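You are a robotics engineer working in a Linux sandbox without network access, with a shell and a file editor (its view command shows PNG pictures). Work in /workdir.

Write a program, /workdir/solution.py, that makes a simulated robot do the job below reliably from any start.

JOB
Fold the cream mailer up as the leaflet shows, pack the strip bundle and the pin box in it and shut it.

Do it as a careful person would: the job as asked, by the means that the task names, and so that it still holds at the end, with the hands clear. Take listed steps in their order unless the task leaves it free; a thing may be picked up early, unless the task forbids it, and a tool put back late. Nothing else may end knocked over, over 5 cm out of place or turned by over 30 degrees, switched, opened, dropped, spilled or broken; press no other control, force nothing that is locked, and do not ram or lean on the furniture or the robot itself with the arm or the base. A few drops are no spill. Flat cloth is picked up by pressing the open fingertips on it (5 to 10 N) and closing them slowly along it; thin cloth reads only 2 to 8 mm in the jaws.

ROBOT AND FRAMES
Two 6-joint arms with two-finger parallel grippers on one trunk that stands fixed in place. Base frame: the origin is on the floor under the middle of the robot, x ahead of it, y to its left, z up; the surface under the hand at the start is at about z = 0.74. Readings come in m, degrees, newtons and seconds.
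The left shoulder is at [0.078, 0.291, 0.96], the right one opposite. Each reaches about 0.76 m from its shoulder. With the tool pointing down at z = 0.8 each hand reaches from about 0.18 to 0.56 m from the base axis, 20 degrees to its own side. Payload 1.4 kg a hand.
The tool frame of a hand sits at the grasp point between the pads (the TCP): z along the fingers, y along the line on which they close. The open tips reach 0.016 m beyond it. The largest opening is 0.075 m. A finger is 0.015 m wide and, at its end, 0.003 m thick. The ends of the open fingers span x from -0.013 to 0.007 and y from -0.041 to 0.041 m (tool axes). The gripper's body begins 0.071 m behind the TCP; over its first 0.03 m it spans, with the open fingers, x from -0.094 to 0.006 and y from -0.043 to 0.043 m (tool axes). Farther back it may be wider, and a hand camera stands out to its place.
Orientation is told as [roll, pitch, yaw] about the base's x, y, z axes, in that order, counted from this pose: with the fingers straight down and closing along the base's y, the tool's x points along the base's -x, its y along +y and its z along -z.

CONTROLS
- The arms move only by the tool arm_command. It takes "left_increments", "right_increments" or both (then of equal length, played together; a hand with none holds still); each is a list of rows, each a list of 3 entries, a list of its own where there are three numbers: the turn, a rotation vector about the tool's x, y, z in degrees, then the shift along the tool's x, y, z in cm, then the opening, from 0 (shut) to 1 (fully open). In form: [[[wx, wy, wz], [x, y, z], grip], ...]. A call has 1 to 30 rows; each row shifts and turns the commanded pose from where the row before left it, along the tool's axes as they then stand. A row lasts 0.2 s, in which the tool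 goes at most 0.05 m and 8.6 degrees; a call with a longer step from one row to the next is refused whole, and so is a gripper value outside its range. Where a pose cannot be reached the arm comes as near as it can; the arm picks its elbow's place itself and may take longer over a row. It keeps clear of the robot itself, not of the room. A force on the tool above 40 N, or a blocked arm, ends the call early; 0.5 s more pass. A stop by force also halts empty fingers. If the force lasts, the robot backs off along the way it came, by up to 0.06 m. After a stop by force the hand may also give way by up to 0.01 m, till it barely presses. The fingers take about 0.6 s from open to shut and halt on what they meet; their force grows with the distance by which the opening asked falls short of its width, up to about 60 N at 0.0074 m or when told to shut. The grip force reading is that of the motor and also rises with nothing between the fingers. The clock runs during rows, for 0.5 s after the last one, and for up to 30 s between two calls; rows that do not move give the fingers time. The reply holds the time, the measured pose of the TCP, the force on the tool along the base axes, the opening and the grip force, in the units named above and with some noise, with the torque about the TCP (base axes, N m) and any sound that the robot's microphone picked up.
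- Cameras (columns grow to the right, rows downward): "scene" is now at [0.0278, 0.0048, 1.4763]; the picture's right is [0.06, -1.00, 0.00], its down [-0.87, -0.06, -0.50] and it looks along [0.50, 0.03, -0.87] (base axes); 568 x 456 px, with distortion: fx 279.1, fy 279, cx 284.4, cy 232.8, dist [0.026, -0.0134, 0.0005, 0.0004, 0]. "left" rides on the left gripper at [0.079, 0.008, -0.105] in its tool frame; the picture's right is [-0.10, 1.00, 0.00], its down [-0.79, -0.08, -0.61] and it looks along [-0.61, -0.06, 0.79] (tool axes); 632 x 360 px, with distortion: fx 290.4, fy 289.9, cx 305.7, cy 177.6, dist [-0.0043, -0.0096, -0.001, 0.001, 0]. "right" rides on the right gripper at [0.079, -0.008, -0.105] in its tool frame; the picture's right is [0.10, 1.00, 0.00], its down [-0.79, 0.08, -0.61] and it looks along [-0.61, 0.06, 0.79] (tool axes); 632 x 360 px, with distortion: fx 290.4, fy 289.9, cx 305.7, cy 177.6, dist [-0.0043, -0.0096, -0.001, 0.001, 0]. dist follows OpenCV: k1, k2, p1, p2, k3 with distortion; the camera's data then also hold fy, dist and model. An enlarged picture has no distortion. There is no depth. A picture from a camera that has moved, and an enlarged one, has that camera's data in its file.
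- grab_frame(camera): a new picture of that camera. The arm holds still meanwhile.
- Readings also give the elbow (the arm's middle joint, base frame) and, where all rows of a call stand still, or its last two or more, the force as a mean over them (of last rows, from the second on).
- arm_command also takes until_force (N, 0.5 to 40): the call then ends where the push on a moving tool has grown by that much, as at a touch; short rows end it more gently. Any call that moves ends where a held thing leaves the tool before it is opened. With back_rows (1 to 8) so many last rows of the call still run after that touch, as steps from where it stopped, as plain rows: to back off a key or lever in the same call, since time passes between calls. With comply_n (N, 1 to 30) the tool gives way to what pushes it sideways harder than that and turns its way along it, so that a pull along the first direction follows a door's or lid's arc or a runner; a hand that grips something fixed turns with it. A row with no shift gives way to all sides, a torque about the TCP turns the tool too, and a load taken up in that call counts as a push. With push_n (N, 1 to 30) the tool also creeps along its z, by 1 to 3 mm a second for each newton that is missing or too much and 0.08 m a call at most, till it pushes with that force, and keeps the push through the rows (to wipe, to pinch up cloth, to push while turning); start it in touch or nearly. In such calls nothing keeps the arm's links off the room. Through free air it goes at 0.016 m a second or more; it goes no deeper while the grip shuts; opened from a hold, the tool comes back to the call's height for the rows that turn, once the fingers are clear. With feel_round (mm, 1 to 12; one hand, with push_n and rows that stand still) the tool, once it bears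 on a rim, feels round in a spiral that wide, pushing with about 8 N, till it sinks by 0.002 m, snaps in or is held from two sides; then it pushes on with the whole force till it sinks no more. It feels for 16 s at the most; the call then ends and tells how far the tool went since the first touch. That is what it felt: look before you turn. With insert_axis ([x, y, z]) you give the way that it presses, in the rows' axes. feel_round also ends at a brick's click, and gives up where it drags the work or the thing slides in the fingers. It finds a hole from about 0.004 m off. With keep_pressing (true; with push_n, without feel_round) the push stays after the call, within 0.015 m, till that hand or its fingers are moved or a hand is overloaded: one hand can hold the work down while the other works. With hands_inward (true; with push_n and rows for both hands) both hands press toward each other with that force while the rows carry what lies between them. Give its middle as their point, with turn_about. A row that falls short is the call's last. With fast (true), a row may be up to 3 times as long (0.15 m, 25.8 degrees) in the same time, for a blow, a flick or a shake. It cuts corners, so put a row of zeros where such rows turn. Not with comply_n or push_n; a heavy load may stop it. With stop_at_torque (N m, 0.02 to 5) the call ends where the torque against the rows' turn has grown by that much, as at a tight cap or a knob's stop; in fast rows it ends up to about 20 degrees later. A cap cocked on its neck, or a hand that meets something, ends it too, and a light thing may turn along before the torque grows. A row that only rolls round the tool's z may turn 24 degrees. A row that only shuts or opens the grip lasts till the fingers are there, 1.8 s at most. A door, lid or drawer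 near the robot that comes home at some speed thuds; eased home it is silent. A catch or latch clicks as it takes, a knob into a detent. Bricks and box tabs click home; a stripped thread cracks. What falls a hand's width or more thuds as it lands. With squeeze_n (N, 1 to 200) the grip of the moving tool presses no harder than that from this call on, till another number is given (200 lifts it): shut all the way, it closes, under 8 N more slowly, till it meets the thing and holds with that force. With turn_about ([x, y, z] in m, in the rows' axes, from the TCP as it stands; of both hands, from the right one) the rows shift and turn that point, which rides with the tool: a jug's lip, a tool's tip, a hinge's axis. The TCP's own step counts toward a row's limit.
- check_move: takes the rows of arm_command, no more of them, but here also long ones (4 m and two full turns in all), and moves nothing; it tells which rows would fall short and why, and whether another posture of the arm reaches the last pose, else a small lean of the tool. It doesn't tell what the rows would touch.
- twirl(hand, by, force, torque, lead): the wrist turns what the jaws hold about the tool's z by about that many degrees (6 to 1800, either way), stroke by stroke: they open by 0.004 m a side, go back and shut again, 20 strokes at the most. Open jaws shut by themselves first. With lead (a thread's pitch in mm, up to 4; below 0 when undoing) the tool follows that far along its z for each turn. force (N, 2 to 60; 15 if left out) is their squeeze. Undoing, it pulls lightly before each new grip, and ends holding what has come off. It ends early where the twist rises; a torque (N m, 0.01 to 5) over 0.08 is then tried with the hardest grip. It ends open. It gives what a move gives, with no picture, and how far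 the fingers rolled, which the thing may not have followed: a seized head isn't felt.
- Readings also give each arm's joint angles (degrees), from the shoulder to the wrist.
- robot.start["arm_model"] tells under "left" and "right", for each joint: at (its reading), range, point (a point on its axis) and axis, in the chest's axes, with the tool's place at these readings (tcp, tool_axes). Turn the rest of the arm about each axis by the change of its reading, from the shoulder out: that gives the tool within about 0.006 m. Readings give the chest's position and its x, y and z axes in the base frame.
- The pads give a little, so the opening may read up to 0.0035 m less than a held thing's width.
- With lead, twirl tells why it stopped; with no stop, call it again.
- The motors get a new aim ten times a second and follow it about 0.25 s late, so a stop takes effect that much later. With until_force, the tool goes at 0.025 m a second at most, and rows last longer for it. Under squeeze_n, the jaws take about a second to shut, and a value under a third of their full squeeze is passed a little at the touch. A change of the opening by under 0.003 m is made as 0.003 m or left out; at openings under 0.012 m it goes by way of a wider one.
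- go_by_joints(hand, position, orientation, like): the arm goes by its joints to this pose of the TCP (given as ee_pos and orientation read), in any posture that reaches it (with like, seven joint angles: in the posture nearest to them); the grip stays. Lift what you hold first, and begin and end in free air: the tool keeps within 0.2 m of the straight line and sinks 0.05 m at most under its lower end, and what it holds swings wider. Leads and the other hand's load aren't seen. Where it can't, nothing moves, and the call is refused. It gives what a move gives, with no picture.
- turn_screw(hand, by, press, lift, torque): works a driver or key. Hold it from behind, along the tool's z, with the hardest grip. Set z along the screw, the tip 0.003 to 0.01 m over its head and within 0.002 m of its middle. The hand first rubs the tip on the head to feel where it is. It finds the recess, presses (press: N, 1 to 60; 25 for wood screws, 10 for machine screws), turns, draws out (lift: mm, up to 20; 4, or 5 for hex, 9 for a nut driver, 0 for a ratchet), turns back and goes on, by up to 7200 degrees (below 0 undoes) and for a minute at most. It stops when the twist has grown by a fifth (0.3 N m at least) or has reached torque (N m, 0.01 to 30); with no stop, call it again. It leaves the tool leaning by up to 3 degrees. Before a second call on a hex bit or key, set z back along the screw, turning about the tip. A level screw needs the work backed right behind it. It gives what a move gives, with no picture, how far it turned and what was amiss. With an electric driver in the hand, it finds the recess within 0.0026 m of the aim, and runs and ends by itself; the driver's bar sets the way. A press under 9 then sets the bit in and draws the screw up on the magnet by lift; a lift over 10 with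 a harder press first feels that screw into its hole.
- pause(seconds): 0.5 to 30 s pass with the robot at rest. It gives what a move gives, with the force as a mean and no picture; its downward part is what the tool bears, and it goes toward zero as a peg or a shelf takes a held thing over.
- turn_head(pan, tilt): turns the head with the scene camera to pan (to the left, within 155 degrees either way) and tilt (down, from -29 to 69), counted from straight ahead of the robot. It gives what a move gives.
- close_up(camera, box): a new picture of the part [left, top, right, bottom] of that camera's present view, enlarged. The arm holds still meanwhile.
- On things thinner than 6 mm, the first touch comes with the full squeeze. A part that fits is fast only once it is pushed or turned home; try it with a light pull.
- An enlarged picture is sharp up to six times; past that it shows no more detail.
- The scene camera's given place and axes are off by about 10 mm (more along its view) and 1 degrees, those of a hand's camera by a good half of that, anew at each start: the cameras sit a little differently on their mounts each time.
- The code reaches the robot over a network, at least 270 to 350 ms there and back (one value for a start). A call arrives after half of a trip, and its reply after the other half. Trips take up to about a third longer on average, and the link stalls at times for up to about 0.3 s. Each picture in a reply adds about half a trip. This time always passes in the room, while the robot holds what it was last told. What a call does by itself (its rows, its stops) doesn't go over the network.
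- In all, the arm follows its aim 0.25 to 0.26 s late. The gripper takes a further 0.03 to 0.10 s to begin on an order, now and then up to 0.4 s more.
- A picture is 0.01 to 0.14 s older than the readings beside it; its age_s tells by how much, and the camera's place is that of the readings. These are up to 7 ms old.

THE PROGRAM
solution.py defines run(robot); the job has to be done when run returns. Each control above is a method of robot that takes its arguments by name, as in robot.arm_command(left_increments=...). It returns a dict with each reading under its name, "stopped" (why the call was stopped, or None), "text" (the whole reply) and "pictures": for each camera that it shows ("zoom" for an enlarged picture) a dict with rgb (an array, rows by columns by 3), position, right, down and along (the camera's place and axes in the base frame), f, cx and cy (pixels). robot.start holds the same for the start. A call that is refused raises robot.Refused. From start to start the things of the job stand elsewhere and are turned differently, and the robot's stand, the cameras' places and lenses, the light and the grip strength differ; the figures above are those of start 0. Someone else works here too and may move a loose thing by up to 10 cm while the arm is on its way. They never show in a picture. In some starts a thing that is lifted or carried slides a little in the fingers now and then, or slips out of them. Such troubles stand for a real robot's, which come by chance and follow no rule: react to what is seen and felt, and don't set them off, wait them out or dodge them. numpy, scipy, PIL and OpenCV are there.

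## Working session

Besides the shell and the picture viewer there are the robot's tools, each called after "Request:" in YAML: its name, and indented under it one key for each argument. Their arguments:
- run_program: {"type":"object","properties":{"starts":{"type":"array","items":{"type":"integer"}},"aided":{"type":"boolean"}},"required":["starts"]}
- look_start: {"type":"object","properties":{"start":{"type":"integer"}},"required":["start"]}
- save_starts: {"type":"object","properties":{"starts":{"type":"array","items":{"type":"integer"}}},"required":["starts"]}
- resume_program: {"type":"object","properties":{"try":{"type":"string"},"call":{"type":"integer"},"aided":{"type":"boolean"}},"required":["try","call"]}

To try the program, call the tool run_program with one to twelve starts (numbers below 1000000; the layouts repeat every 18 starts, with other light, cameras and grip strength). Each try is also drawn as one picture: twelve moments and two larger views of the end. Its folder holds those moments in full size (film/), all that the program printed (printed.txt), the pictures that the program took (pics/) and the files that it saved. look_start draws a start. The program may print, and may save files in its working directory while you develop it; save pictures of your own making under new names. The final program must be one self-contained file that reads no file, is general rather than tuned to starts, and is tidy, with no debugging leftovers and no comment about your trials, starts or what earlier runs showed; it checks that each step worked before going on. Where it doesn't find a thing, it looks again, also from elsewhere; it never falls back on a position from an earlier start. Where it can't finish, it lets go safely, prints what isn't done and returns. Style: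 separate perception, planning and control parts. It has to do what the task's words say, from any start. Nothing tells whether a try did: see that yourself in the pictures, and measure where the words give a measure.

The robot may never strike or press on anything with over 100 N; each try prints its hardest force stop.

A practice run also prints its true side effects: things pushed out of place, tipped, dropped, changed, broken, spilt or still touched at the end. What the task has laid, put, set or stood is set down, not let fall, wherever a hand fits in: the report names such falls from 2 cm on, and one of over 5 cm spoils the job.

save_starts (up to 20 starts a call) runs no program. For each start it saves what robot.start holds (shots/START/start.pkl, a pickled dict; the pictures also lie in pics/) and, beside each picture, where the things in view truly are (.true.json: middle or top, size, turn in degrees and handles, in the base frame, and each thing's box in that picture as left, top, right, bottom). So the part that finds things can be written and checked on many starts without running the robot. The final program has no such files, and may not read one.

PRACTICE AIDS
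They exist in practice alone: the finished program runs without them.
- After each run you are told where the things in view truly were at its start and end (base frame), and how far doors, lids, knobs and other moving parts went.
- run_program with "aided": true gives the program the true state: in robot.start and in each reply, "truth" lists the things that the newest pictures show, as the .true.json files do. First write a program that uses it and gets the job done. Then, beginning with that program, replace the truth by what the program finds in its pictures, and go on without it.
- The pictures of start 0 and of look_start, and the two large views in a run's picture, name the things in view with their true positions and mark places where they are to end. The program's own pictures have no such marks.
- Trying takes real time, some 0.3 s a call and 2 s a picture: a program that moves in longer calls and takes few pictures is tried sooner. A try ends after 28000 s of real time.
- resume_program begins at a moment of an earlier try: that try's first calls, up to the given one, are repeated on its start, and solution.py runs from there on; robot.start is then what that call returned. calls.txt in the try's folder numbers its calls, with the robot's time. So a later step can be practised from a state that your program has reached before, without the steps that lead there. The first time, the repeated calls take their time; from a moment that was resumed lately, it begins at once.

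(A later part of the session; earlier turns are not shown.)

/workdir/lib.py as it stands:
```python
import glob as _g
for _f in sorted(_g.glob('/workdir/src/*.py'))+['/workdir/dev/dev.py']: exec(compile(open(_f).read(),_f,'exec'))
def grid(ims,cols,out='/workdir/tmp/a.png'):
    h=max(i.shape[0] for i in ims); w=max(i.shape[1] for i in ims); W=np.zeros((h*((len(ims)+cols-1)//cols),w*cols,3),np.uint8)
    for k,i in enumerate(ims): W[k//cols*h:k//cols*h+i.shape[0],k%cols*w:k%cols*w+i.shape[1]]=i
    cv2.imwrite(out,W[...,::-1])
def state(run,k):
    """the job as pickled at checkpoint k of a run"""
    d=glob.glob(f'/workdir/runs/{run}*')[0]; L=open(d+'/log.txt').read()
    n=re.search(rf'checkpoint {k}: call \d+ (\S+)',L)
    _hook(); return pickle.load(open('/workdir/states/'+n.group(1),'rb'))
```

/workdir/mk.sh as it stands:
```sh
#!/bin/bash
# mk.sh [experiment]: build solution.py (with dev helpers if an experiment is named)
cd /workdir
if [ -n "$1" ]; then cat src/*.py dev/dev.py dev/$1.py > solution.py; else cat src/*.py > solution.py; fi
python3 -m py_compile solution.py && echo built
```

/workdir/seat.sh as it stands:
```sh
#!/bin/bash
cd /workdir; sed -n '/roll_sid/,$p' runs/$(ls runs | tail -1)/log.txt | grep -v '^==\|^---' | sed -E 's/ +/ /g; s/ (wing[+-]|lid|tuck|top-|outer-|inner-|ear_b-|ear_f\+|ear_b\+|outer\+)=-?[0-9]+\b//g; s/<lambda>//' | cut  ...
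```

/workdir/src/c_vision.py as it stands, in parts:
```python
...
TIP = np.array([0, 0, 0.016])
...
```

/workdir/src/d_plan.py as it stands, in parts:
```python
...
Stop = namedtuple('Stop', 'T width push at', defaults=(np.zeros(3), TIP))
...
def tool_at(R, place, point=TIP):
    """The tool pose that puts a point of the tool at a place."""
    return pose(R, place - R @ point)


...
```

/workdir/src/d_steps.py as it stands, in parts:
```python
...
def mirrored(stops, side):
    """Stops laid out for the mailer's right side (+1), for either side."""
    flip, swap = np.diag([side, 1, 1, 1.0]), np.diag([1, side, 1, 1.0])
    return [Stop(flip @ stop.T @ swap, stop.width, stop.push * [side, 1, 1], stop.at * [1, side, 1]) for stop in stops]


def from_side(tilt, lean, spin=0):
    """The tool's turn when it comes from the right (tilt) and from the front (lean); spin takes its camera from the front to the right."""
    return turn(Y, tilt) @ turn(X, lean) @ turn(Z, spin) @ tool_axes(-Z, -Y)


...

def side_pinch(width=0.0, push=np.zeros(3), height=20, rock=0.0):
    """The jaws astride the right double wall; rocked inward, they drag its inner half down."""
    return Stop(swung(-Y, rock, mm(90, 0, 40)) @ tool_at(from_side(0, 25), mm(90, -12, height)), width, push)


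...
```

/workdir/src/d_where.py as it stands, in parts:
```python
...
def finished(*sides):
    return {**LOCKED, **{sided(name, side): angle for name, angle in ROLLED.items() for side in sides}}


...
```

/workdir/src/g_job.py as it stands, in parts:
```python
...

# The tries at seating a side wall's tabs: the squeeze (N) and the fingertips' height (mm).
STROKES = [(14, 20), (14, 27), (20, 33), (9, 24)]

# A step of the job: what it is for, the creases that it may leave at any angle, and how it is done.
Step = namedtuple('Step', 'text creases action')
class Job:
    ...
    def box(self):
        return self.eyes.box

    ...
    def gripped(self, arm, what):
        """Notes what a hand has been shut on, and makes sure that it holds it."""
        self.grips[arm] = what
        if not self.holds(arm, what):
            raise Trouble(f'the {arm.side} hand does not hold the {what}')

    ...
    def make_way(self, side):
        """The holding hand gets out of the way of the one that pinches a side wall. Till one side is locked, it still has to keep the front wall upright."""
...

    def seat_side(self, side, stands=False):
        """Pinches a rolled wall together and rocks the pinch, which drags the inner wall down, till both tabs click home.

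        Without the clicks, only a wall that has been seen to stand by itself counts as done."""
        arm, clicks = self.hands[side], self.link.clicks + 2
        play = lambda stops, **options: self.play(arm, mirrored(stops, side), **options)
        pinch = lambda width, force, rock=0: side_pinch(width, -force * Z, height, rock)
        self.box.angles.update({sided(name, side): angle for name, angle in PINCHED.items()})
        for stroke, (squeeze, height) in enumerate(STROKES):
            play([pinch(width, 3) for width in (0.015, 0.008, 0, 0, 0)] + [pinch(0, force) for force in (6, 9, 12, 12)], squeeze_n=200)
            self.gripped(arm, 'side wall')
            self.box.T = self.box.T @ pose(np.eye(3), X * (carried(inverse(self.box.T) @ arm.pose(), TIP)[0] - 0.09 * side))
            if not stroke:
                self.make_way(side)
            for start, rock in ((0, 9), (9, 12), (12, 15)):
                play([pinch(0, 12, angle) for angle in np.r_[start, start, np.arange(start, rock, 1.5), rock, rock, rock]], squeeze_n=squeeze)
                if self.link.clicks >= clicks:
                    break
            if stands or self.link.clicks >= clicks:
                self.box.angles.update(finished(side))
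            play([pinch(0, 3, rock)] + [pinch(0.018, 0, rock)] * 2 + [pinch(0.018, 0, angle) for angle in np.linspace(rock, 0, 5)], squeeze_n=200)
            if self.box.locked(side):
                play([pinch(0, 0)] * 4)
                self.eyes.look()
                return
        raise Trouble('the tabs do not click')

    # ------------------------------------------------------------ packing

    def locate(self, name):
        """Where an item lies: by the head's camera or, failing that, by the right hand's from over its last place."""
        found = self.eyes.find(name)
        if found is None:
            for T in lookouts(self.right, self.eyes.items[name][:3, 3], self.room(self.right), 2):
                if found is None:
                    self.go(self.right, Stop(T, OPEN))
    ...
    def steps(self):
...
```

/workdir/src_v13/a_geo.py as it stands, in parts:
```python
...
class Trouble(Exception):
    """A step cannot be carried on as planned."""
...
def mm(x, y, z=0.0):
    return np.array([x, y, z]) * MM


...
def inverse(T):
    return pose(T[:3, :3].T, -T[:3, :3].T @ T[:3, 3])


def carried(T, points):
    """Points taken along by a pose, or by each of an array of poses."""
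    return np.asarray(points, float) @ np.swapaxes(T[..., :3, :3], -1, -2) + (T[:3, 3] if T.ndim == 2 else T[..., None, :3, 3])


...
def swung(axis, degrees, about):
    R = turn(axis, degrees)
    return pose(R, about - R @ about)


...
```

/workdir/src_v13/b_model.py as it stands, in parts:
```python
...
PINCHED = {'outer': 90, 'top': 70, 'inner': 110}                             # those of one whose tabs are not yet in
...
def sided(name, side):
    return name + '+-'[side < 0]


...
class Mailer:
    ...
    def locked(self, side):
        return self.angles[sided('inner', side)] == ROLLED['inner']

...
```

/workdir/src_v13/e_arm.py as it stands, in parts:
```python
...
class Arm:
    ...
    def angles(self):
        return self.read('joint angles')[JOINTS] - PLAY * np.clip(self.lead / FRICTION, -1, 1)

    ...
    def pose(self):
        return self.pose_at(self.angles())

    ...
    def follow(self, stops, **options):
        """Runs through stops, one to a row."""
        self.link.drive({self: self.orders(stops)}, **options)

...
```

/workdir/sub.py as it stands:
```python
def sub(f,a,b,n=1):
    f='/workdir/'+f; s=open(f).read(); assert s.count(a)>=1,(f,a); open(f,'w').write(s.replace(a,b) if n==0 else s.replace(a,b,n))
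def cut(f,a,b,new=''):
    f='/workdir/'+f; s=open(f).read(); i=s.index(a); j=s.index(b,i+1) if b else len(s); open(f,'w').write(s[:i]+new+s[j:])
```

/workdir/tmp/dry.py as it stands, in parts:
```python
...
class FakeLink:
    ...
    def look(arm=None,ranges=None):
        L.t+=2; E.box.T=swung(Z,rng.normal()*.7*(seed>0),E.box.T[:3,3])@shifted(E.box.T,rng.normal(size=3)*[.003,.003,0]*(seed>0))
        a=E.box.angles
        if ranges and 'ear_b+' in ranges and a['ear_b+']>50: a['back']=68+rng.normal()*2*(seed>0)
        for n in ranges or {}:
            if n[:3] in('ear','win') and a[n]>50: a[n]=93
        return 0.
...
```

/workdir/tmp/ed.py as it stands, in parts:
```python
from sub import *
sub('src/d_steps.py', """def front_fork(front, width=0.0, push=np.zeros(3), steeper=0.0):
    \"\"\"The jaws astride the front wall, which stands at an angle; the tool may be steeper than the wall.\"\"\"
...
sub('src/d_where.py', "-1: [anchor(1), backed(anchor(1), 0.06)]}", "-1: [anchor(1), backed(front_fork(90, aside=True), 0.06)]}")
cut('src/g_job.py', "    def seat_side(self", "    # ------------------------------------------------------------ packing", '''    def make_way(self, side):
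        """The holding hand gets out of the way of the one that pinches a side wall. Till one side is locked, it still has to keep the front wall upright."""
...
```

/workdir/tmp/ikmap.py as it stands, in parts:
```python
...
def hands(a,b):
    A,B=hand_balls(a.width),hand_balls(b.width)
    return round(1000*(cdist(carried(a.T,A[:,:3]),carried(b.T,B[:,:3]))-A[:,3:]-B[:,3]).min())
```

```bash
cd /workdir && cat src/e_arm.py && cat dev/s1.py && ./seat.sh
```

```text
# ================================================================ control

JOINTS = [0, 1, 3, 4, 5, 6]                                # the readings that belong to real joints
GAIN = np.array([80.0, 80, 80, 10, 10, 10])                # N m per radian of lag
FRICTION = np.array([0.4, 0.85, 0.55, 0.65, 0.55, 0.5])    # degrees by which a joint trails its command
PLATFORM = (0.167, 0.86)                                   # the robot's own platform reaches so far ahead and so high
LEEWAY = 8                                                 # mm or degrees by which a stop may lie out of reach
PLAY = np.array([0.155, 0, 0, 0, 0, 0])                    # degrees by which a link trails its motor


class Chain:
    """An arm's joints as the robot describes them."""

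    def __init__(self, model, chest):
        self.zero = np.array(model['at'])[JOINTS]
        self.limits = np.array(model['range'])[JOINTS]
        self.points = np.array(model['point'])[JOINTS] + chest
        self.axes = np.array([unit(model['axis'][j]) for j in JOINTS])
        U, _, V = np.linalg.svd(np.array(model['tool_axes']).T)
        self.tool = pose(U @ V, np.array(model['tcp']) + chest)
        tool, points, axes = self.place(np.array([0, 0, 90, 90, 90, 0.0]))
        wrist = np.r_[points[5, :2], points[4, 2]]
        forearm = points[3] - points[2]
        self.root = np.r_[points[0, :2], points[1, 2]]
        self.wrist = carried(inverse(tool), wrist)
        self.links = [points[1, 0] - points[0, 0], points[2, 2] - points[1, 2], np.linalg.norm(forearm), points[3, 2] - wrist[2]]
        self.crank = math.atan2(forearm[2], forearm[0])
        self.sense = np.sign([axes[0, 2], 1, 1, 1, axes[4, 0], axes[5, 2]])

    def place(self, q):
        """For one posture or an array of them: the tool pose, a point on each joint's axis, and the axes."""
        T, points, axes = np.broadcast_to(np.eye(4), q.shape[:-1] + (4, 4)), [], []
        for k, (point, axis) in enumerate(zip(self.points, self.axes)):
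            points.append(T[..., :3, :3] @ point + T[..., :3, 3])
            axes.append(T[..., :3, :3] @ axis)
            T = T @ swung(axis, q[..., k] - self.zero[k], point)
        return T @ self.tool, np.stack(points, -2), np.stack(axes, -2)

    def solve(self, T, offset):
        """Readings for tool poses (one or an array), and the degrees to spare: below 0 out of reach."""
        R = T[..., :3, :3]
        wrist = T[..., :3, 3] + R @ self.wrist - self.root
        yaw = np.arctan2(wrist[..., 1], wrist[..., 0])
        out = np.stack([np.cos(yaw), np.sin(yaw), 0 * yaw], -1)
        along, aside = np.sum(R[..., 2] * out, -1), np.sum(R[..., 2] * np.cross(Z, out), -1)
        pitch = np.arctan2(along, -R[..., 2, 2])
        normal = out * np.cos(pitch)[..., None] + Z * np.sin(pitch)[..., None]
        roll = np.arctan2(np.sum(R[..., 1] * normal, -1), -np.sum(R[..., 0] * normal, -1))
        r = np.hypot(wrist[..., 0], wrist[..., 1]) - self.links[0] - self.links[3] * np.sin(pitch)
        h = wrist[..., 2] + self.links[3] * np.cos(pitch)
        upper, fore, d = self.links[1], self.links[2], np.hypot(r, h)
        cosine = (d * d - upper ** 2 - fore ** 2) / (2 * upper * fore)
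        bend = np.arccos(np.clip(cosine, -1, 1))
        shoulder = np.arctan2(r, h) - np.arctan2(fore * np.sin(bend), upper + fore * np.cos(bend))
        elbow = bend + self.crank
        q = np.degrees(np.stack([yaw, shoulder, elbow, -pitch - shoulder - elbow, np.arcsin(np.clip(aside, -1, 1)), -roll], -1))
        q = q * self.sense + [0, 0, 0, 180, 90, 0] - offset
        spare = np.minimum(q - self.limits[:, 0], self.limits[:, 1] - q).min(-1)
        return q, np.minimum(spare, (upper + fore - d) / MM - 4)


class Link:
    """The robot, with its latest readings."""

    def __init__(self, robot):
        self.robot, self.reading, self.arms, self.clicks = robot, robot.start, [], 0

    def call(self, name, **arguments):
        try:
            reply = getattr(self.robot, name)(**arguments)
        except self.robot.Refused as refusal:
            raise Trouble(f'{name} was refused: {refusal}') from refusal
        if 'left_ee_pos' in reply:
            self.reading = reply
        self.clicks += ''.join(re.findall(r'heard:.*', reply['text'])).count('click')
        return reply

    def drive(self, orders, **options):
        """Plays commanded postures and openings ({arm: (postures, openings)}, of equal length) in as few calls as may be."""
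        goals = {arm: arm.chain.place(np.clip(postures, *arm.chain.limits.T))[0] for arm, (postures, _) in orders.items()}
        widths = {arm: openings for arm, (_, openings) in orders.items()}
        done, total = 0, len(next(iter(goals.values())))
        while done < total:
            rows, sources = {arm: [] for arm in goals}, []
            for i in range(done, total):
                count = math.ceil(max(max(1, np.linalg.norm(goal[i, :3, 3] - arm.aim[:3, 3]) / 0.048,
                                          angle_between(arm.aim, goal[i]) / 8.3) for arm, goal in goals.items()))
                if len(sources) + count > 30:
                    break
                sources += [i] * count
                for arm, goal in goals.items():
                    arm.width = float(np.clip(widths[arm][i], 0, OPEN))
                    for T in [between(arm.aim, goal[i], (k + 1) / count) for k in range(count)]:
                        D, arm.aim = inverse(arm.aim) @ T, T
                        rows[arm].append([np.degrees(turn_vector(D[:3, :3])).tolist(), (100 * D[:3, 3]).tolist(), arm.width / OPEN])
            reply = self.call('arm_command', **{f'{arm.side}_increments': rows[arm] for arm in goals}, **options)
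            stopped, done = reply['stopped'] or '', sources[-1] + 1
            shortfalls = re.findall(r'short by ([\d.]+) m and ([\d.]+) degrees', reply['text'])
            if 'left the tool' in stopped:
                # A stop sets what is commanded of both arms to where they are; both take up their orders again.
                row = re.search(r'row (\d+)', stopped)
                done = sources[int(row.group(1)) - 1] if row else done - 1
                for arm in self.arms:
                    goals.setdefault(arm, np.tile(arm.aim, (total, 1, 1)))
                    widths.setdefault(arm, [arm.width] * total)
                    arm.aim, arm.adrift = arm.chain.place(arm.read('joint angles')[JOINTS])[0], True
            elif stopped or 'would meet' in reply['text'] or any(float(far) > 0.008 or float(turned) > 6 for far, turned in shortfalls):
                for arm in self.arms if stopped else goals:
                    arm.take_up()
                    arm.adrift = True
                raise Trouble(f'the arm was stopped: {stopped or "out of reach"}')
            elif shortfalls:
                for arm in goals:
                    arm.adrift = True


class Arm:
    """One arm, moved in true coordinates: the errors of its readings, its friction and its give are allowed for."""

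    def __init__(self, link, side):
        self.link, self.side = link, side
        link.arms.append(self)
        start = link.reading
        self.chain = Chain(start['arm_model'][side], np.array(start['chest position']))
        self.base = self.chain.points[0] * [1, 1, 0]
        self.offset, self.stand, self.lead = np.zeros(6), np.eye(4), np.zeros(6)
        self.mount = inverse(self.pose()) @ View(start['pictures'][side]).told
        self.width = float(self.read('width'))
        self.adrift, self.load = False, np.zeros((0, 4))
        self.take_up()

    def read(self, name):
        return np.array(self.link.reading[f'{self.side}_{name}'])

    def angles(self):
        return self.read('joint angles')[JOINTS] - PLAY * np.clip(self.lead / FRICTION, -1, 1)

    def pose_at(self, q):
        return self.stand @ self.chain.place(q + self.offset)[0]

    def pose(self):
        return self.pose_at(self.angles())

    def take_up(self):
        """Takes the present posture for what is wanted and commanded."""
        self.lead = np.zeros(6)
        self.wanted = self.angles()
        self.aim = self.chain.place(self.wanted)[0]
        self.last = Stop(self.pose(), self.width)

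    def regain(self):
        """After a stop the commanded pose is known only roughly; in free air it is set outright."""
        roll, pitch, yaw = Rotation.from_matrix(self.aim[:3, :3] * [-1, 1, -1]).as_euler('xyz', degrees=True)
        self.link.call('go_by_joints', hand=self.side, position=self.aim[:3, 3].tolist(), orientation=[roll, pitch, yaw],
                       like=self.read('joint angles').tolist())
        self.adrift = False

    def miss(self):
        """How far the fingertips are from where they are wanted."""
        return np.linalg.norm(carried(self.pose(), TIP) - carried(self.pose_at(self.wanted), TIP))

    def solve(self, T):
        """The readings at which the tool truly has these poses, and the degrees to spare."""
        return self.chain.solve(inverse(self.stand) @ T, self.offset)

    def give(self, q, push, at):
        """How far each joint has to be commanded past its place for the tool to exert a force."""
        T, points, axes = self.chain.place(q + self.offset)
        return np.degrees(np.cross(axes, carried(T, at) - points) @ push / GAIN)

    def balls(self, postures, width):
        """The hand and the arm in some postures as balls (x, y, z, radius); the hand's come first."""
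        T, points, _ = self.chain.place(np.atleast_2d(postures) + self.offset)
        hand = np.r_[hand_balls(width), self.load]
        limbs = [points[:, a] + s * (points[:, b] - points[:, a]) for a, b, count in ((4, 3, 2), (3, 2, 6), (2, 1, 4))
                 for s in np.arange(count) / count]
        centres = np.concatenate([carried(T, hand[:, :3]), np.stack(limbs, 1)], 1)
        radii = np.r_[hand[:, 3], np.full(len(limbs), 0.045)]
        return np.dstack([carried(self.stand, centres), np.tile(radii, (len(T), 1))])

    def off_stand(self, balls):
        """How far sets of balls keep from the robot's platform and from this arm's foot."""
        at = carried(inverse(self.stand), balls[..., :3])
        foot = np.maximum(np.linalg.norm((at - self.base)[..., :2], axis=-1) - 0.075, at[..., 2] - 1.0)
        return (np.minimum(np.maximum(at[..., 0] - PLATFORM[0], at[..., 2] - PLATFORM[1]), foot) - balls[..., 3]).min(-1)

    def leeway(self, T, around, low=True, width=0.03):
        """For an array of tool poses: the least of what the joints have to spare (degrees) and of the hand's clearances (mm)."""
        hand = hand_balls(width)
        centres = carried(T, hand[:, :3])
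        balls = np.concatenate([centres, np.broadcast_to(hand[:, 3:], centres.shape[:-1] + (1,))], -1)
        gap = np.minimum(self.off_stand(balls), (around.clearance(centres, low) - hand[:, 3]).min(-1))
        return np.minimum(self.solve(T)[1], gap / MM)

    def commands(self, postures, extras=0):
        """What to command for a run of postures: each is led by the joints' friction."""
        commands = []
        for q in postures:
            self.lead = np.clip(self.lead + 4 * (q - self.wanted), -FRICTION, FRICTION)
            self.wanted = q
            commands.append(q + self.lead)
        return np.array(commands) + extras

    def orders(self, stops):
        """The commands and openings for some stops."""
        postures, spare = self.solve(np.array([stop.T for stop in stops]))
        if spare.min() < -LEEWAY:
            raise Trouble(f'the {self.side} arm does not reach')
        gives = np.array([self.give(q, stop.push, stop.at) for q, stop in zip(postures, stops)])
        self.last = stops[-1]
        return self.commands(postures, gives), [stop.width for stop in stops]

    def follow(self, stops, **options):
        """Runs through stops, one to a row."""
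        self.link.drive({self: self.orders(stops)}, **options)

    def swing(self, postures, width):
        """Goes through postures by the joints."""
        way = [self.wanted]
        for q in postures:
            a, far = way[-1], np.linalg.norm(self.pose_at(q)[:3, 3] - self.pose_at(way[-1])[:3, 3])
            count = math.ceil(max(1, far / 0.036, np.abs(q - a).max() / 7))
            way += [a + s * (q - a) for s in np.r_[np.arange(1, count), count - 0.3, count] / count]
        self.last = Stop(self.pose_at(way[-1]), width)
        self.link.drive({self: (self.commands(way[1:]), [width] * len(way[1:]))})

    def calibrate(self, sightings):
        """Fits the joints' offsets and the arm's stand to pairs of readings and true camera poses."""
        def apply(x):
            self.offset, self.stand = 3 * x[:6], twist(x[6:] * spread((0.3, 0.3, 1.4), (18, 14, 4)), self.base + Z)

        def misfit(x):
            apply(x)
            misses = [untwist(T, self.pose_at(q) @ self.mount, carried(self.pose_at(q), TIP)) for q, T in sightings]
            return np.r_[(np.array(misses) / spread(0.25, 0.8)).ravel(), x]

        apply(least_squares(misfit, np.zeros(12), loss='soft_l1', f_scale=3).x)


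def run(robot):
    steps(robot, 99, verbose=range(99), fix=False)
TROUBLE no free way for the right arm ['steps:2201', 'roll_side:1812', 'stand_back:1777', 'go:1546', 'route:777']
 front=88 back=70 | [0.374, 0.262, 0.743] -81.0 t1 [0.0022, 0.0]
```

```bash
cd /workdir && for r in 088 089 090 091; do echo "=== $r"; head -3 runs/${r}_start54/log.txt | cut -c1-150; sed -n '/roll_sid/,$p' runs/${r}_start54/log.txt | grep -v '^==\|^---' | sed -E 's/ +/ /g; s/ (wing[+-]|lid|tuck|top-|outer-|inner-|ear_b-|ear_f\+|ear_b\+|outer\+)=-?[0-9]+\b//g; s/<lambda>//' | cut -c1-150 | head -50; done
```

```text
=== 088
resumed from /workdir/states/373.2_0.3218_0.3137_0.7759_0.3776_0.0987_0.7944.pkl 0.0003
--- 7 roll the right wall  t=373
     place [0.374, 0.249, -81.487] 2 strain 0
 19 r roll_sid miss [-4.5 -0.1 -6.1] [-0.3 0.9 0.3] F [-1.6 -1.9 2.5] w 0.0212 g 0.7 front=88 back=85 top+=81 inner+=87 | [0.376, 0.204, 0.743] -77.0 
 20 r  miss [ -7. -1.5 -10.4] [-0.4 1. 0.2] F [-0.1 3.4 7.1] w 0.0085 g 41.3 front=89 back=85 top+=68 inner+=112 | [0.375, 0.205, 0.743] -77.0 t1
 21 l make_way miss [-9.5 -0.3 -3.8] [-0.1 1.4 -0.5] F [ 1.5 -0.8 4.8] w 0.0022 g 60.3 front=91 back=85 top+=68 inner+=112 | [0.377, 0.204, 0.742] -77
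 22 r  miss [ -7.8 -0.6 -10.4] [ 1.5 3. -1.5] F [-2.4 -8.3 9.9] w 0.0115 g 12.9 front=91 back=85 top+=68 inner+=112 | [0.377, 0.204, 0.741] -77.0 t0
 23 r  miss [ -7.7 -0.6 -10.9] [ 1.9 3.3 -2.1] F [-1.9 -8.3 10.7] w 0.0137 g 16.6 front=91 back=85 top+=68 inner+=112 | [0.377, 0.204, 0.741] -77.0 t0
 24 r  miss [ -8.1 -0.7 -11.5] [ 1.9 3.5 -2.3] F [-1.4 -7.5 11.8] w 0.0164 g 17.1 front=91 back=85 top+=67 inner+=113 | [0.377, 0.204, 0.741] -77.0 t0
 25 r  miss [-2.6 2.9 -2.7] [0.3 0.5 0.3] F [ 4.4 8.7 -2.5] w 0.018 g 0.3 front=91 back=85 top+=69 inner+=104 | [0.377, 0.205, 0.744] -77.0 t1
 26 r  miss [-10.6 -3.8 -14.9] [-0.8 2.2 0.2] F [-3.1 -0.6 4.9] w 0.0085 g 60.1 front=91 back=85 top+=70 inner+=110 | [0.376, 0.204, 0.741] -78.0 t0
 27 r  miss [-10.6 -0.8 -14.9] [ 1.5 3.6 -1.9] F [ 0.5 -0.6 8.3] w 0.0113 g 13.9 front=91 back=85 top+=69 inner+=111 | [0.376, 0.204, 0.741] -78.0 t0
 28 r  miss [-10.9 -1.3 -15.7] [ 1.5 3.9 -2.4] F [ 0.4 -4.5 8.6] w 0.0137 g 18.1 front=91 back=85 top+=68 inner+=112 | [0.376, 0.204, 0.741] -77.0 t0
 29 r  miss [-11. -1.6 -15.7] [ 1.4 4.2 -2.5] F [-1.2 -6.6 9.7] w 0.0166 g 15.5 front=91 back=85 top+=67 inner+=113 | [0.376, 0.204, 0.741] -77.0 t0
 30 r  miss [-3.8 4.4 -3.4] [0.5 0.3 0.6] F [ 4.3 9.8 -1.9] w 0.0184 g 0.7 front=91 back=84 top+=69 inner+=104 | [0.378, 0.206, 0.745] -77.0 t2
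 31 r  miss [ -9.7 -2.5 -15.4] [-1. 1.7 0.3] F [0.8 2.1 2.1] w 0.0085 g 60.2 front=91 back=84 top+=70 inner+=110 | [0.376, 0.203, 0.743] -78.0 t1
 32 r  miss [-12. -1.5 -17.9] [ 1.3 3.9 -2.1] F [-0.9 -5.5 8.1] w 0.0113 g 13.7 front=91 back=84 top+=69 inner+=111 | [0.375, 0.204, 0.741] -78.0 t0
 33 r  miss [-11.7 -1.6 -18.6] [ 1.7 4.2 -2.5] F [-3.1 -8.3 8.9] w 0.0133 g 17.6 front=91 back=84 top+=68 inner+=112 | [0.376, 0.204, 0.741] -78.0 t0
 34 r  miss [-11.4 -1.7 -18. ] [ 1.5 4.2 -2.7] F [ 2. -1.4 9.6] w 0.016 g 14.7 front=91 back=84 top+=68 inner+=112 | [0.376, 0.205, 0.741] -77.0 t0
 35 r  miss [-4. 4.9 -2.6] [0.5 0.7 0.6] F [ 3.8 7.5 -1.9] w 0.0176 g 0.8 front=91 back=84 top+=67 inner+=105 | [0.378, 0.207, 0.746] -76.0 t3
 36 r  miss [-10.4 -1.8 -15.1] [-0.8 1.9 0.2] F [0.6 4.4 2. ] w 0.0086 g 60.6 front=91 back=84 top+=70 inner+=110 | [0.375, 0.204, 0.743] -78.0 t1
 37 r  miss [-12.2 -2.4 -17.2] [ 0.9 3.7 -2.2] F [-1.5 -5.3 9.1] w 0.0115 g 14.3 front=91 back=84 top+=69 inner+=111 | [0.375, 0.204, 0.741] -78.0 t0
 38 r  miss [-12. -2.2 -17.2] [ 1.1 4. -2.5] F [-2. -8.6 9.2] w 0.0133 g 17.2 front=91 back=84 top+=69 inner+=111 | [0.375, 0.205, 0.741] -78.0 t0
 39 r  miss [-10.8 -2.3 -16.7] [ 1.1 4.1 -2.4] F [3.1 0.7 9.4] w 0.0158 g 13.9 front=91 back=84 top+=68 inner+=112 | [0.375, 0.206, 0.741] -77.0 t0
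 40 r  miss [-6.5 0.6 -9.1] [-0.2 1. 0.3] F [ 3.7 6.4 -3.7] w 0.0178 g 0.4 front=91 back=84 top+=69 inner+=108 | [0.376, 0.207, 0.744] -77.0 t2
TROUBLE the tabs do not click ['steps:2201', 'roll_side:1820', 'seat_side:1858']
 front=91 back=84 top+=69 inner+=108 | [0.376, 0.207, 0.744] -77.0 t2 [0.0022, 0.0178]
=== 089
resumed from /workdir/states/373.2_0.3218_0.3137_0.7759_0.3776_0.0987_0.7944.pkl 0.0003
--- 7 roll the right wall  t=373
     place [0.374, 0.249, -81.487] 2 strain 0
 19 r roll_sid miss [-5.8 -1. -4.9] [-0.5 0.9 0.5] F [-3.6 -7.3 1.3] w 0.0212 g 0.5 front=88 back=85 top+=81 inner+=87 | [0.376, 0.203, 0.743] -78.0 t
STROKE rock 14 22 0
 20 r  miss [-4.4 0.3 -5.4] [-0.1 0.6 0.2] F [ 1.8 4.2 -2. ] w 0.0088 g 17.0 front=88 back=85 top+=69 inner+=111 | [0.376, 0.205, 0.743] -77.0 t1
 21 r  miss [-6.1 -1.6 -7.7] [-0.4 0.8 0.3] F [-0.3 2.1 9.5] w 0.0088 g 16.8 front=88 back=85 top+=69 inner+=111 | [0.376, 0.205, 0.743] -77.0 t1
 22 l make_way miss [-8.1 -0.9 -4.1] [-0.1 1.1 -0.6] F [ 0.9 -0.1 5.8] w 0.0022 g 59.5 front=91 back=85 top+=72 inner+=109 | [0.377, 0.204, 0.742] -77
 25 r  miss [-7.7 -0.5 -8.5] [ 1. 2.8 -1.3] F [-2.5 -6.7 11.4] w 0.0117 g 15.1 front=91 back=85 top+=76 inner+=105 | [0.377, 0.204, 0.741] -77.0 t0
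 26 r  miss [-8. -0.8 -9.7] [ 1.4 3.3 -2. ] F [-1.5 -5.5 11.5] w 0.0164 g 16.6 front=91 back=85 top+=79 inner+=101 | [0.377, 0.204, 0.741] -77.0 t0
 27 r  miss [-3.7 3.9 -3.3] [0.4 0.3 0.6] F [ 4.2 8. -1.9] w 0.0184 g 0.4 front=91 back=85 top+=69 inner+=102 | [0.378, 0.205, 0.744] -77.0 t1
STROKE rock 7 22 0
 28 r  miss [-4.9 0.4 -4.9] [-0. 0.6 0.6] F [ 3. 6.4 -0.4] w 0.0088 g 24.8 front=91 back=85 top+=68 inner+=112 | [0.377, 0.204, 0.743] -77.0 t1
 29 r  miss [-7.6 -1.3 -9.2] [-0.4 1.2 0.6] F [-1.4 -0.1 7.9] w 0.0088 g 24.3 front=91 back=85 top+=68 inner+=112 | [0.377, 0.204, 0.741] -78.0 t0
 30 r  miss [ -8. -0.4 -10.9] [ 1.2 3.2 -1.4] F [-2.2 -4.3 9.2] w 0.0119 g 7.5 front=91 back=85 top+=75 inner+=105 | [0.377, 0.205, 0.741] -77.0 t0
 31 r  miss [ -7.6 0.2 -10.9] [ 1.8 2.9 -1.8] F [-1.4 -6.4 10.6] w 0.0166 g 11.0 front=91 back=85 top+=77 inner+=104 | [0.377, 0.205, 0.741] -77.0 t0
 32 r  miss [-1.3 -0.6 -3.6] [-0.7 0.2 0.3] F [ 2.6 6.2 -1.6] w 0.0176 g 0.1 front=91 back=85 top+=75 inner+=104 | [0.378, 0.206, 0.744] -77.0 t1
STROKE push 4 30 0
 33 r  miss [-2.9 0.6 -9.7] [-0.3 0.6 0.6] F [ 0.3 0.7 -1.1] w 0.0086 g 58.9 front=91 back=85 top+=76 inner+=105 | [0.378, 0.204, 0.744] -77.0 t1
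 34 r  miss [ -6.9 -2.9 -15.3] [-1. 1.3 0.3] F [1.7 3.8 3.2] w 0.0085 g 58.6 front=91 back=85 top+=76 inner+=104 | [0.377, 0.204, 0.742] -78.0 t0
 35 r  miss [-1. 1.4 -4.3] [0.3 0.2 0.3] F [ 1.4 3.7 -1.6] w 0.0115 g 0.1 front=91 back=85 top+=76 inner+=103 | [0.377, 0.204, 0.742] -78.0 t0
 36 r  miss [-0.7 1.3 -3.9] [0.4 0.3 0.4] F [ 1.8 2.1 -0.3] w 0.0094 g 6.6 front=91 back=85 top+=76 inner+=104 | [0.377, 0.204, 0.742] -78.0 t0
 37 r  miss [-1.5 0.2 -5.7] [0.3 0.4 0.4] F [2.7 5.6 2.8] w 0.0094 g 6.7 front=91 back=85 top+=76 inner+=104 | [0.376, 0.203, 0.741] -78.0 t0
 38 r  miss [-2.8 -1.1 -6.9] [0. 0.7 0.5] F [1.9 4.1 6.4] w 0.0094 g 7.0 front=91 back=85 top+=77 inner+=104 | [0.376, 0.203, 0.741] -78.0 t0
 # 39 heard: click, click
 39 r  miss [-10.3 -3.4 -19.2] [0.1 2.2 0.4] F [2.8 3. 7.7] w 0.0099 g 5.7 front=91 back=88 top+=81 inner+=100 | [0.376, 0.203, 0.741] -78.0 t0
END front=91 back=88 top+=81 inner+=100 | [0.376, 0.203, 0.741] -78.0 t0 478.0
=== 090
resumed from /workdir/states/373.2_0.3218_0.3137_0.7759_0.3776_0.0987_0.7944.pkl 0.0003
--- 7 roll the right wall  t=373
     place [0.374, 0.249, -81.487] 2 strain 0
 18 r roll_sid miss [-6.4 1.4 -2.2] [0.5 1.2 0.1] F [-2.3 -2.1 2.6] w 0.0212 g 0.7 front=88 back=85 top+=78 inner+=88 | [0.376, 0.205, 0.744] -77.0 t1
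STROKE old 14 20 0
 19 r  miss [-6.1 -0.2 -4. ] [0.1 1. 0.1] F [-1.9 0.7 9.9] w 0.0086 g 35.7 front=88 back=85 top+=72 inner+=108 | [0.376, 0.206, 0.744] -77.0 t1
 20 l make_way miss [-7. -1.9 -3.4] [-0.5 0.9 -0.5] F [1.7 0.2 5.8] w 0.002 g 59.5 front=91 back=85 top+=72 inner+=108 | [0.378, 0.206, 0.743] -77.0 t
 21 r  miss [-5.8 0.9 -4.6] [ 2.3 2.9 -1.6] F [-2.9 -6.6 12.2] w 0.0104 g 18.1 front=91 back=85 top+=77 inner+=103 | [0.378, 0.206, 0.741] -77.0 t0
 # 22 heard: click, click
 22 r  miss [-6.6 1.7 -4.5] [ 2.4 3. -2. ] F [ 1.1 -1. 12.5] w 0.0155 g 12.9 front=91 back=86 top+=80 inner+=100 | [0.378, 0.206, 0.741] -77.0 t0
END front=91 back=86 top+=80 inner+=100 | [0.378, 0.206, 0.741] -77.0 t0 435.7
=== 091
resumed from /workdir/states/373.2_0.3218_0.3137_0.7759_0.3776_0.0987_0.7944.pkl 0.0003
--- 7 roll the right wall  t=373
     place [0.374, 0.249, -81.487] 2 strain 0
TROUBLE no free way for the right arm ['steps:2201', 'roll_side:1812', 'stand_back:1777', 'go:1546', 'route:777']
 front=88 back=70 | [0.374, 0.262, 0.743] -81.0 t1 [0.0022, 0.0]
```

```bash
cd /workdir && cp -r src src_v14 && cat sub.py && python3 - <<'EOF'
from sub import *
sub('src/g_job.py', '''# The tries at seating a side wall's tabs: the squeeze (N) and the fingertips' height (mm).
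STROKES = [(14, 20), (14, 27), (20, 33), (9, 24)]

''', '')
sub('src/d_steps.py', '''def side_pinch(width=0.0, push=np.zeros(3), height=20, rock=0.0):
    """The jaws astride the right double wall; rocked inward, they drag its inner half down."""
    return Stop(swung(-Y, rock, mm(90, 0, 40)) @ tool_at(from_side(0, 25), mm(90, -12, height)), width, push)
''', '''def side_pinch(width=0.0, force=0.0, rock=0.0, height=20):
    """The jaws astride the right double wall, pushing down and rocked inward."""
    return Stop(swung(-Y, rock, mm(90, 0, 40)) @ tool_at(from_side(0, 25), mm(90, -12, height)), width, -force * Z)


# A stroke that drags the double wall's inner half down: the fingertips' height (mm), the squeeze (N) while the jaws
# shut and afterwards, the rows in which they shut, and the stages that follow. A row is (opening, push, rock).
Stroke = namedtuple('Stroke', 'height grip squeeze closing stages')
ROCKING = [[(0, 12, rock) for rock in np.r_[start, start, np.arange(start, end, 1.5), end, end, end]] for start, end in ((0, 9), (9, 12), (12, 15))]
FIRM_ROCK = Stroke(20, 200, 14, [(width, 3, 0) for width in (0.015, 0.008, 0, 0, 0)] + [(0, force, 0) for force in (6, 9, 12, 12)], ROCKING)
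SOFT_ROCK = Stroke(22, 12, 12, [(width, 0, 0) for width in (0.015, 0.008, 0, 0, 0, 0, 0)] + [(0, force, 0) for force in (3, 6, 9, 12, 12)], ROCKING)
SLIDE_DOWN = Stroke(32, 4, 4, [(width, 0, 0) for width in (0.018, 0.015, 0.012, 0, 0, 0, 0, 0, 0, 0)],
                    [[(0, force - 3, 0)] + [(0, force, 0)] * 3 for force in (8, 14, 20)])
STROKES = [FIRM_ROCK] + [SOFT_ROCK, SLIDE_DOWN] * 3
''')
cut('src/g_job.py', '    def seat_side(self', '    # ------------------------------------------------------------ packing', '''    def seat_side(self, side, stands=False):
        """Pinches a rolled wall together and drags its inner half down, stroke by stroke, till both tabs click home.

        Without the clicks, only a wall that has been seen to stand by itself counts as done."""
        arm, clicks = self.hands[side], self.link.clicks + 2

        def play(rows, squeeze, **height):
            self.play(arm, mirrored([side_pinch(*row, **height) for row in rows], side), squeeze_n=squeeze)

        self.box.angles.update({sided(name, side): angle for name, angle in PINCHED.items()})
        for stroke in STROKES:
            play(stroke.closing, stroke.grip, height=stroke.height)
            self.gripped(arm, 'side wall')
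            self.box.T = self.box.T @ pose(np.eye(3), X * (carried(inverse(self.box.T) @ arm.pose(), TIP)[0] - 0.09 * side))
            if stroke is STROKES[0]:
                self.make_way(side)
            for rows in stroke.stages:
                play(rows, stroke.squeeze, height=stroke.height)
                if self.link.clicks >= clicks:
                    break
            if stands or self.link.clicks >= clicks:
                self.box.angles.update(finished(side))
            rock = rows[-1][2]
            play([(0, 3, rock)] + [(0.018, 0, angle) for angle in np.r_[rock, rock, np.linspace(rock, 0, 5)]], 200)
            if self.box.locked(side):
                play([(0, 0, 0)] * 4, 200)
                self.eyes.look()
                return
        raise Trouble('the tabs do not click')

''')
EOF
grep -n "side_pinch" src/*.py tmp/dry.py
```

```text
def sub(f,a,b,n=1):
    f='/workdir/'+f; s=open(f).read(); assert s.count(a)>=1,(f,a); open(f,'w').write(s.replace(a,b) if n==0 else s.replace(a,b,n))
def cut(f,a,b,new=''):
    f='/workdir/'+f; s=open(f).read(); i=s.index(a); j=s.index(b,i+1) if b else len(s); open(f,'w').write(s[:i]+new+s[j:])
src/d_steps.py:131:def side_pinch(width=0.0, force=0.0, rock=0.0, height=20):
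src/d_where.py:24:    return front_fork(90) if side > 0 else side_pinch()
src/d_where.py:49:    stops = course(SIDE_UP[2:] + SIDE_OVER + SIDE_AGAIN[:2], side) + mirrored([side_pinch(), backed(side_pinch(), 0.065), side_pinch(rock=16)], side)
src/d_where.py:59:    return Work((0.385, 0.145, -98), (0.02, 0.03, 4), finished(1, -1), FLOOR, {1: stops, -1: mirrored([side_pinch()], -1)}, cKDTree(hands))
src/d_where.py:66:    left = forks(-1) + sweep_stops('wing', -1) + shutting + mirrored([side_pinch()], -1)
src/g_job.py:102:        self.take(self.hands[side], 'side wall', lambda shut: mirrored([side_pinch(0 if shut else 0.035, height=30)], side)[0], 0.06)
src/g_job.py:332:            self.play(arm, mirrored([side_pinch(*row, **height) for row in rows], side), squeeze_n=squeeze)
```

```bash
cd /workdir && cat > dev/e1.py <<'EOF'
STROKES[0] = FIRM_ROCK._replace(height=13)
def run(robot):
    steps(robot, 7, verbose=range(99), retry=False)
EOF
./mk.sh e1
```

```text
built
```

Request:
resume_program:
  try: "087_start54"
  call: 152
  aided: true

```text
start 54: the program ran to its end; ended at 458 s after 31 calls; force stops 0; side effects: kit box front is still touched; kit box right side is still touched; kit box right inner is still touched; picture: runs/092_start54/film.png
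truly, at the start (base frame, m): cream mailer middle [0.307, 0.161, 0.741], turned -86.0 degrees; strip bundle middle [0.25, -0.2, 0.756], turned 88.0 degrees; cream mailer inside top [0.311, 0.161, 0.743], turned -86.0 degrees; pin box middle [0.34, -0.203, 0.756], turned 81.0 degrees; cream mailer back wall middle [0.393, 0.167, 0.741], turned to -0.0 degrees (shut 90.0, open 0.0); cream mailer left back ear middle [0.384, 0.281, 0.741], turned to 0.0 degrees (shut 90.0, open 0.0); cream mailer lid middle [0.477, 0.172, 0.741], turned to -0.0 degrees (shut 90.0, open 0.0); cream mailer left outer wall middle [0.299, 0.284, 0.741], turned to -0.0 degrees (shut 90.0, open 0.0); cream mailer right back ear middle [0.399, 0.052, 0.741], turned to 0.0 degrees (shut 90.0, open 0.0); cream mailer front wall middle [0.221, 0.156, 0.741], turned to 0.0 degrees (shut 90.0, open 0.0); cream mailer right outer wall middle [0.315, 0.038, 0.741], turned to -0.0 degrees (shut 90.0, open 0.0); cream mailer left wall top middle [0.297, 0.317, 0.741], turned to 0.0 degrees (shut 90.0, open 0.0); cream mailer left lid wing middle [0.471, 0.276, 0.741], turned to 0.0 degrees (shut 90.0, open 0.0); cream mailer right lid wing middle [0.484, 0.069, 0.741], turned to 0.0 degrees (shut 90.0, open 0.0); cream mailer left front ear middle [0.215, 0.27, 0.741], turned to -0.0 degrees (shut 90.0, open 0.0); cream mailer right wall top middle [0.317, 0.006, 0.741], turned to 0.0 degrees (shut 90.0, open 0.0)
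truly, at the end (base frame, m): cream mailer middle [0.378, 0.207, 0.742], turned -77.0 degrees; strip bundle middle [0.25, -0.2, 0.756], turned 88.0 degrees; cream mailer inside top [0.382, 0.208, 0.743], turned -77.0 degrees; pin box middle [0.34, -0.203, 0.756], turned 81.0 degrees; cream mailer right front ear middle [0.368, 0.112, 0.77], turned to 89.5 degrees (shut 90.0, open 0.0); cream mailer right outer wall middle [0.399, 0.116, 0.772], turned to 89.7 degrees (shut 90.0, open 0.0); cream mailer right inner wall middle [0.397, 0.122, 0.773], turned to 100.8 degrees (shut 90.0, open 0.0); cream mailer right wall top middle [0.398, 0.119, 0.802], turned to 79.6 degrees (shut 90.0, open 0.0); cream mailer left front ear middle [0.298, 0.307, 0.77], turned to 0.1 degrees (shut 90.0, open 0.0); cream mailer right back ear middle [0.43, 0.126, 0.771], turned to 89.5 degrees (shut 90.0, open 0.0); cream mailer front wall middle [0.324, 0.195, 0.771], turned to 91.3 degrees (shut 90.0, open 0.0); cream mailer left outer wall middle [0.351, 0.327, 0.742], turned to 0.9 degrees (shut 90.0, open 0.0); cream mailer left wall top middle [0.343, 0.359, 0.742], turned to 1.2 degrees (shut 90.0, open 0.0); cream mailer right lid wing middle [0.459, 0.12, 0.857], turned to 1.1 degrees (shut 90.0, open 0.0); cream mailer back wall middle [0.434, 0.22, 0.772], turned to 88.1 degrees (shut 90.0, open 0.0); cream mailer left back ear middle [0.414, 0.332, 0.769], turned to -12.4 degrees (shut 90.0, open 0.0)
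truly, parts that move: cream mailer back wall turns from 90 (shut) to 0 (open) degrees: -0 at the start, -0 to 88.1 on the way, 88.1 at the end; cream mailer left back ear turns from 90 (shut) to 0 (open) degrees: 0 at the start, -13 to 0 on the way, -12.4 at the end; cream mailer lid turns from 90 (shut) to 0 (open) degrees: -0 at the start, -0 to 0.5 on the way, 0.5 at the end; cream mailer left outer wall turns from 90 (shut) to 0 (open) degrees: -0 at the start, -0 to 2.6 on the way, 0.9 at the end; cream mailer right back ear turns from 90 (shut) to 0 (open) degrees: 0 at the start, 0 to 91.7 on the way, 89.5 at the end; cream mailer front wall turns from 90 (shut) to 0 (open) degrees: 0 at the start, 0 to 91.3 on the way, 91.3 at the end; cream mailer right outer wall turns from 90 (shut) to 0 (open) degrees: -0 at the start, -0 to 90.5 on the way, 89.7 at the end; cream mailer left wall top turns from 90 (shut) to 0 (open) degrees: 0 at the start, 0 to 3.2 on the way, 1.2 at the end
```

```bash
cd /workdir && ./seat.sh
```

```text
 19 r roll_sid miss [-4. -0.8 -3.9] [-0.2 0.8 0.3] F [-0.7 0.2 1.9] w 0.0202 g 2.7 front=88 back=85 top+=80 inner+=88 | [0.378, 0.205, 0.744] -77.0 t1
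 20 r play miss [-4.3 -0.2 -1. ] [-0.2 0.7 0.3] F [ 0.6 3.2 14.6] w 0.0086 g 24.4 front=88 back=85 top+=69 inner+=111 | [0.377, 0.206, 0.744] -77.0 t1
 21 l make_way miss [-8.3 0.2 -4. ] [-0.3 1.3 -0.4] F [-1. -1.7 4.7] w 0.0022 g 60.4 front=91 back=85 top+=71 inner+=109 | [0.378, 0.206, 0.742] -77.0 t0
 22 r play miss [-5.5 2.2 -1.9] [ 2.5 2.7 -1.3] F [-4.7 -8.4 10.8] w 0.0101 g 32.6 front=91 back=85 top+=75 inner+=105 | [0.378, 0.206, 0.741] -77.0 t0
 23 r play miss [-5.4 3.6 -1.1] [ 2.9 2.9 -1.4] F [-1.3 -4.8 12.9] w 0.0128 g 14.6 front=91 back=85 top+=77 inner+=104 | [0.378, 0.207, 0.741] -77.0 t0
 24 r play miss [-5.8 3.2 -2.3] [ 2.8 3. -1.8] F [-1.4 -5.1 12.9] w 0.0151 g 19.0 front=91 back=85 top+=78 inner+=103 | [0.378, 0.207, 0.741] -77.0 t0
 25 r play miss [-1.2 -0.8 -4.2] [-0.3 0.5 0.3] F [ 4. 6.6 -1.7] w 0.0185 g 0.0 front=91 back=85 top+=76 inner+=103 | [0.379, 0.208, 0.744] -77.0 t1
 26 r play miss [-7.5 -1.7 -9.9] [-0.4 1.7 0.3] F [2.7 6.6 5.9] w 0.0088 g 28.6 front=91 back=85 top+=77 inner+=104 | [0.377, 0.206, 0.741] -78.0 t0
 # 27 heard: click, click
 27 r play miss [ -7.1 1.7 -10.9] [ 2.4 3.6 -1.8] F [ 0.2 -3.9 10.2] w 0.0101 g 35.8 front=91 back=85 top+=80 inner+=101 | [0.378, 0.207, 0.741] -77.0 t0
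 28 r play miss [-1.8 -1.1 -3.8] [-0.4 0.5 0.2] F [ 5.6 10.5 -2.8] w 0.0178 g 0.1 front=91 back=88 top+=79 inner+=100 | [0.378, 0.208, 0.742] -77.0 t0
 29 r play miss [-3.1 1.5 -4.2] [0.3 0.9 0.5] F [1.7 6.3 0.3] w 0.0086 g 60.2 front=91 back=88 top+=80 inner+=101 | [0.378, 0.207, 0.742] -77.0 t0
 30 look - 100/186 moved 7 err [1.3 4.6 1.9] | 
END front=91 back=88 top+=80 inner+=101 | [0.378, 0.207, 0.742] -77.0 t0 458.0
```

```bash
cd /workdir && ./mk.sh s1 && (OMP_NUM_THREADS=1 python3 tmp/dry.py 'range(0,9)' '[0]' > tmp/d0.txt 2>&1 & OMP_NUM_THREADS=1 python3 tmp/dry.py 'range(9,18)' '[0]' > tmp/d1.txt 2>&1; wait); cat tmp/d0.txt tmp/d1.txt | cut -c1-200 | head -70
```

```text
built
0 0 FAIL 7 the tabs do not click roll_side:312 seat_side:353 [  0.37   0.19 -79.13] | gap 5 lay_blank/[ 0.31 -0.11  0.78  0.01]22 | spare 3 lay_blank
1 0 FAIL 7 the tabs do not click roll_side:312 seat_side:353 [  0.38   0.21 -79.5 ] | gap 8 fold_back/play/stand | spare 7 fold_back
2 0 FAIL 7 the tabs do not click roll_side:312 seat_side:353 [  0.38   0.21 -79.35] | gap 6 approach/go/stand | spare 10 roll_side/seat_side
3 0 FAIL 7 the tabs do not click roll_side:312 seat_side:353 [  0.38   0.21 -79.5 ] | gap 21 stand_back/go/[ 0.44 -0.06  0.8   0.02]49 | spare 11 roll_side/seat_side
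4 0 FAIL 7 the tabs do not click roll_side:312 seat_side:353 [  0.37   0.19 -79.41] | gap -10 lay_blank/[ 0.34 -0.02  0.77  0.01]22 | spare 3 fold_ears/fold_flap
5 0 FAIL 7 the tabs do not click roll_side:312 seat_side:353 [  0.37   0.21 -80.05] | gap -28 fold_back/play/[0.36 0.05 0.76 0.02]42 | spare -4 roll_side/shovel
6 0 FAIL 7 the tabs do not click roll_side:312 seat_side:353 [  0.38   0.21 -79.2 ] | gap 14 stand_back/go/[ 0.44 -0.06  0.8   0.02]49 | spare 10 roll_side/seat_side
7 0 FAIL 7 the tabs do not click roll_side:312 seat_side:353 [  0.38   0.21 -79.62] | gap 1 lay_blank/stand | spare 9 fold_back
8 0 FAIL 7 the tabs do not click roll_side:312 seat_side:353 [  0.38   0.21 -79.26] | gap -30 fold_back/play/[0.32 0.03 0.76 0.02]42 | spare 3 fold_ears/fold_flap
9 0 FAIL 7 the tabs do not click roll_side:312 seat_side:353 [  0.38   0.2  -79.31] | gap 7 approach/go/stand | spare 10 roll_side/seat_side
10 0 FAIL 7 the tabs do not click roll_side:312 seat_side:353 [  0.38   0.21 -79.2 ] | gap 3 fold_back/play/stand | spare 8 fold_back
11 0 FAIL 7 the tabs do not click roll_side:312 seat_side:353 [  0.38   0.21 -79.42] | gap 13 stand_back/go/[ 0.44 -0.06  0.8   0.02]49 | spare 10 fold_back
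12 0 FAIL 7 the tabs do not click roll_side:312 seat_side:353 [  0.38   0.21 -79.26] | gap -16 fold_back/play/[0.35 0.   0.77 0.02]38 | spare 6 roll_side/shovel
13 0 FAIL 7 the tabs do not click roll_side:312 seat_side:353 [  0.38   0.21 -79.35] | gap 6 approach/go/stand | spare 10 roll_side/seat_side
14 0 FAIL 7 the tabs do not click roll_side:312 seat_side:353 [  0.38   0.21 -79.5 ] | gap -3 raise_wall/play/[0.45 0.07 0.78 0.01]23 | spare 4 roll_side/shovel
15 0 FAIL 7 the tabs do not click roll_side:312 seat_side:353 [  0.38   0.2  -79.25] | gap -11 lay_blank/[ 0.3  -0.07  0.77  0.01]22 | spare 7 fold_back
16 0 FAIL 7 the tabs do not click roll_side:312 seat_side:353 [  0.38   0.2  -79.27] | gap -5 fold_back/play/[0.34 0.03 0.78 0.02]34 | spare 2 roll_side/shovel
17 0 FAIL 7 the tabs do not click roll_side:312 seat_side:353 [  0.35   0.22 -74.93] | gap -48 fold_back/play/[0.32 0.02 0.76 0.02]42 | spare -5 roll_side/shovel
```

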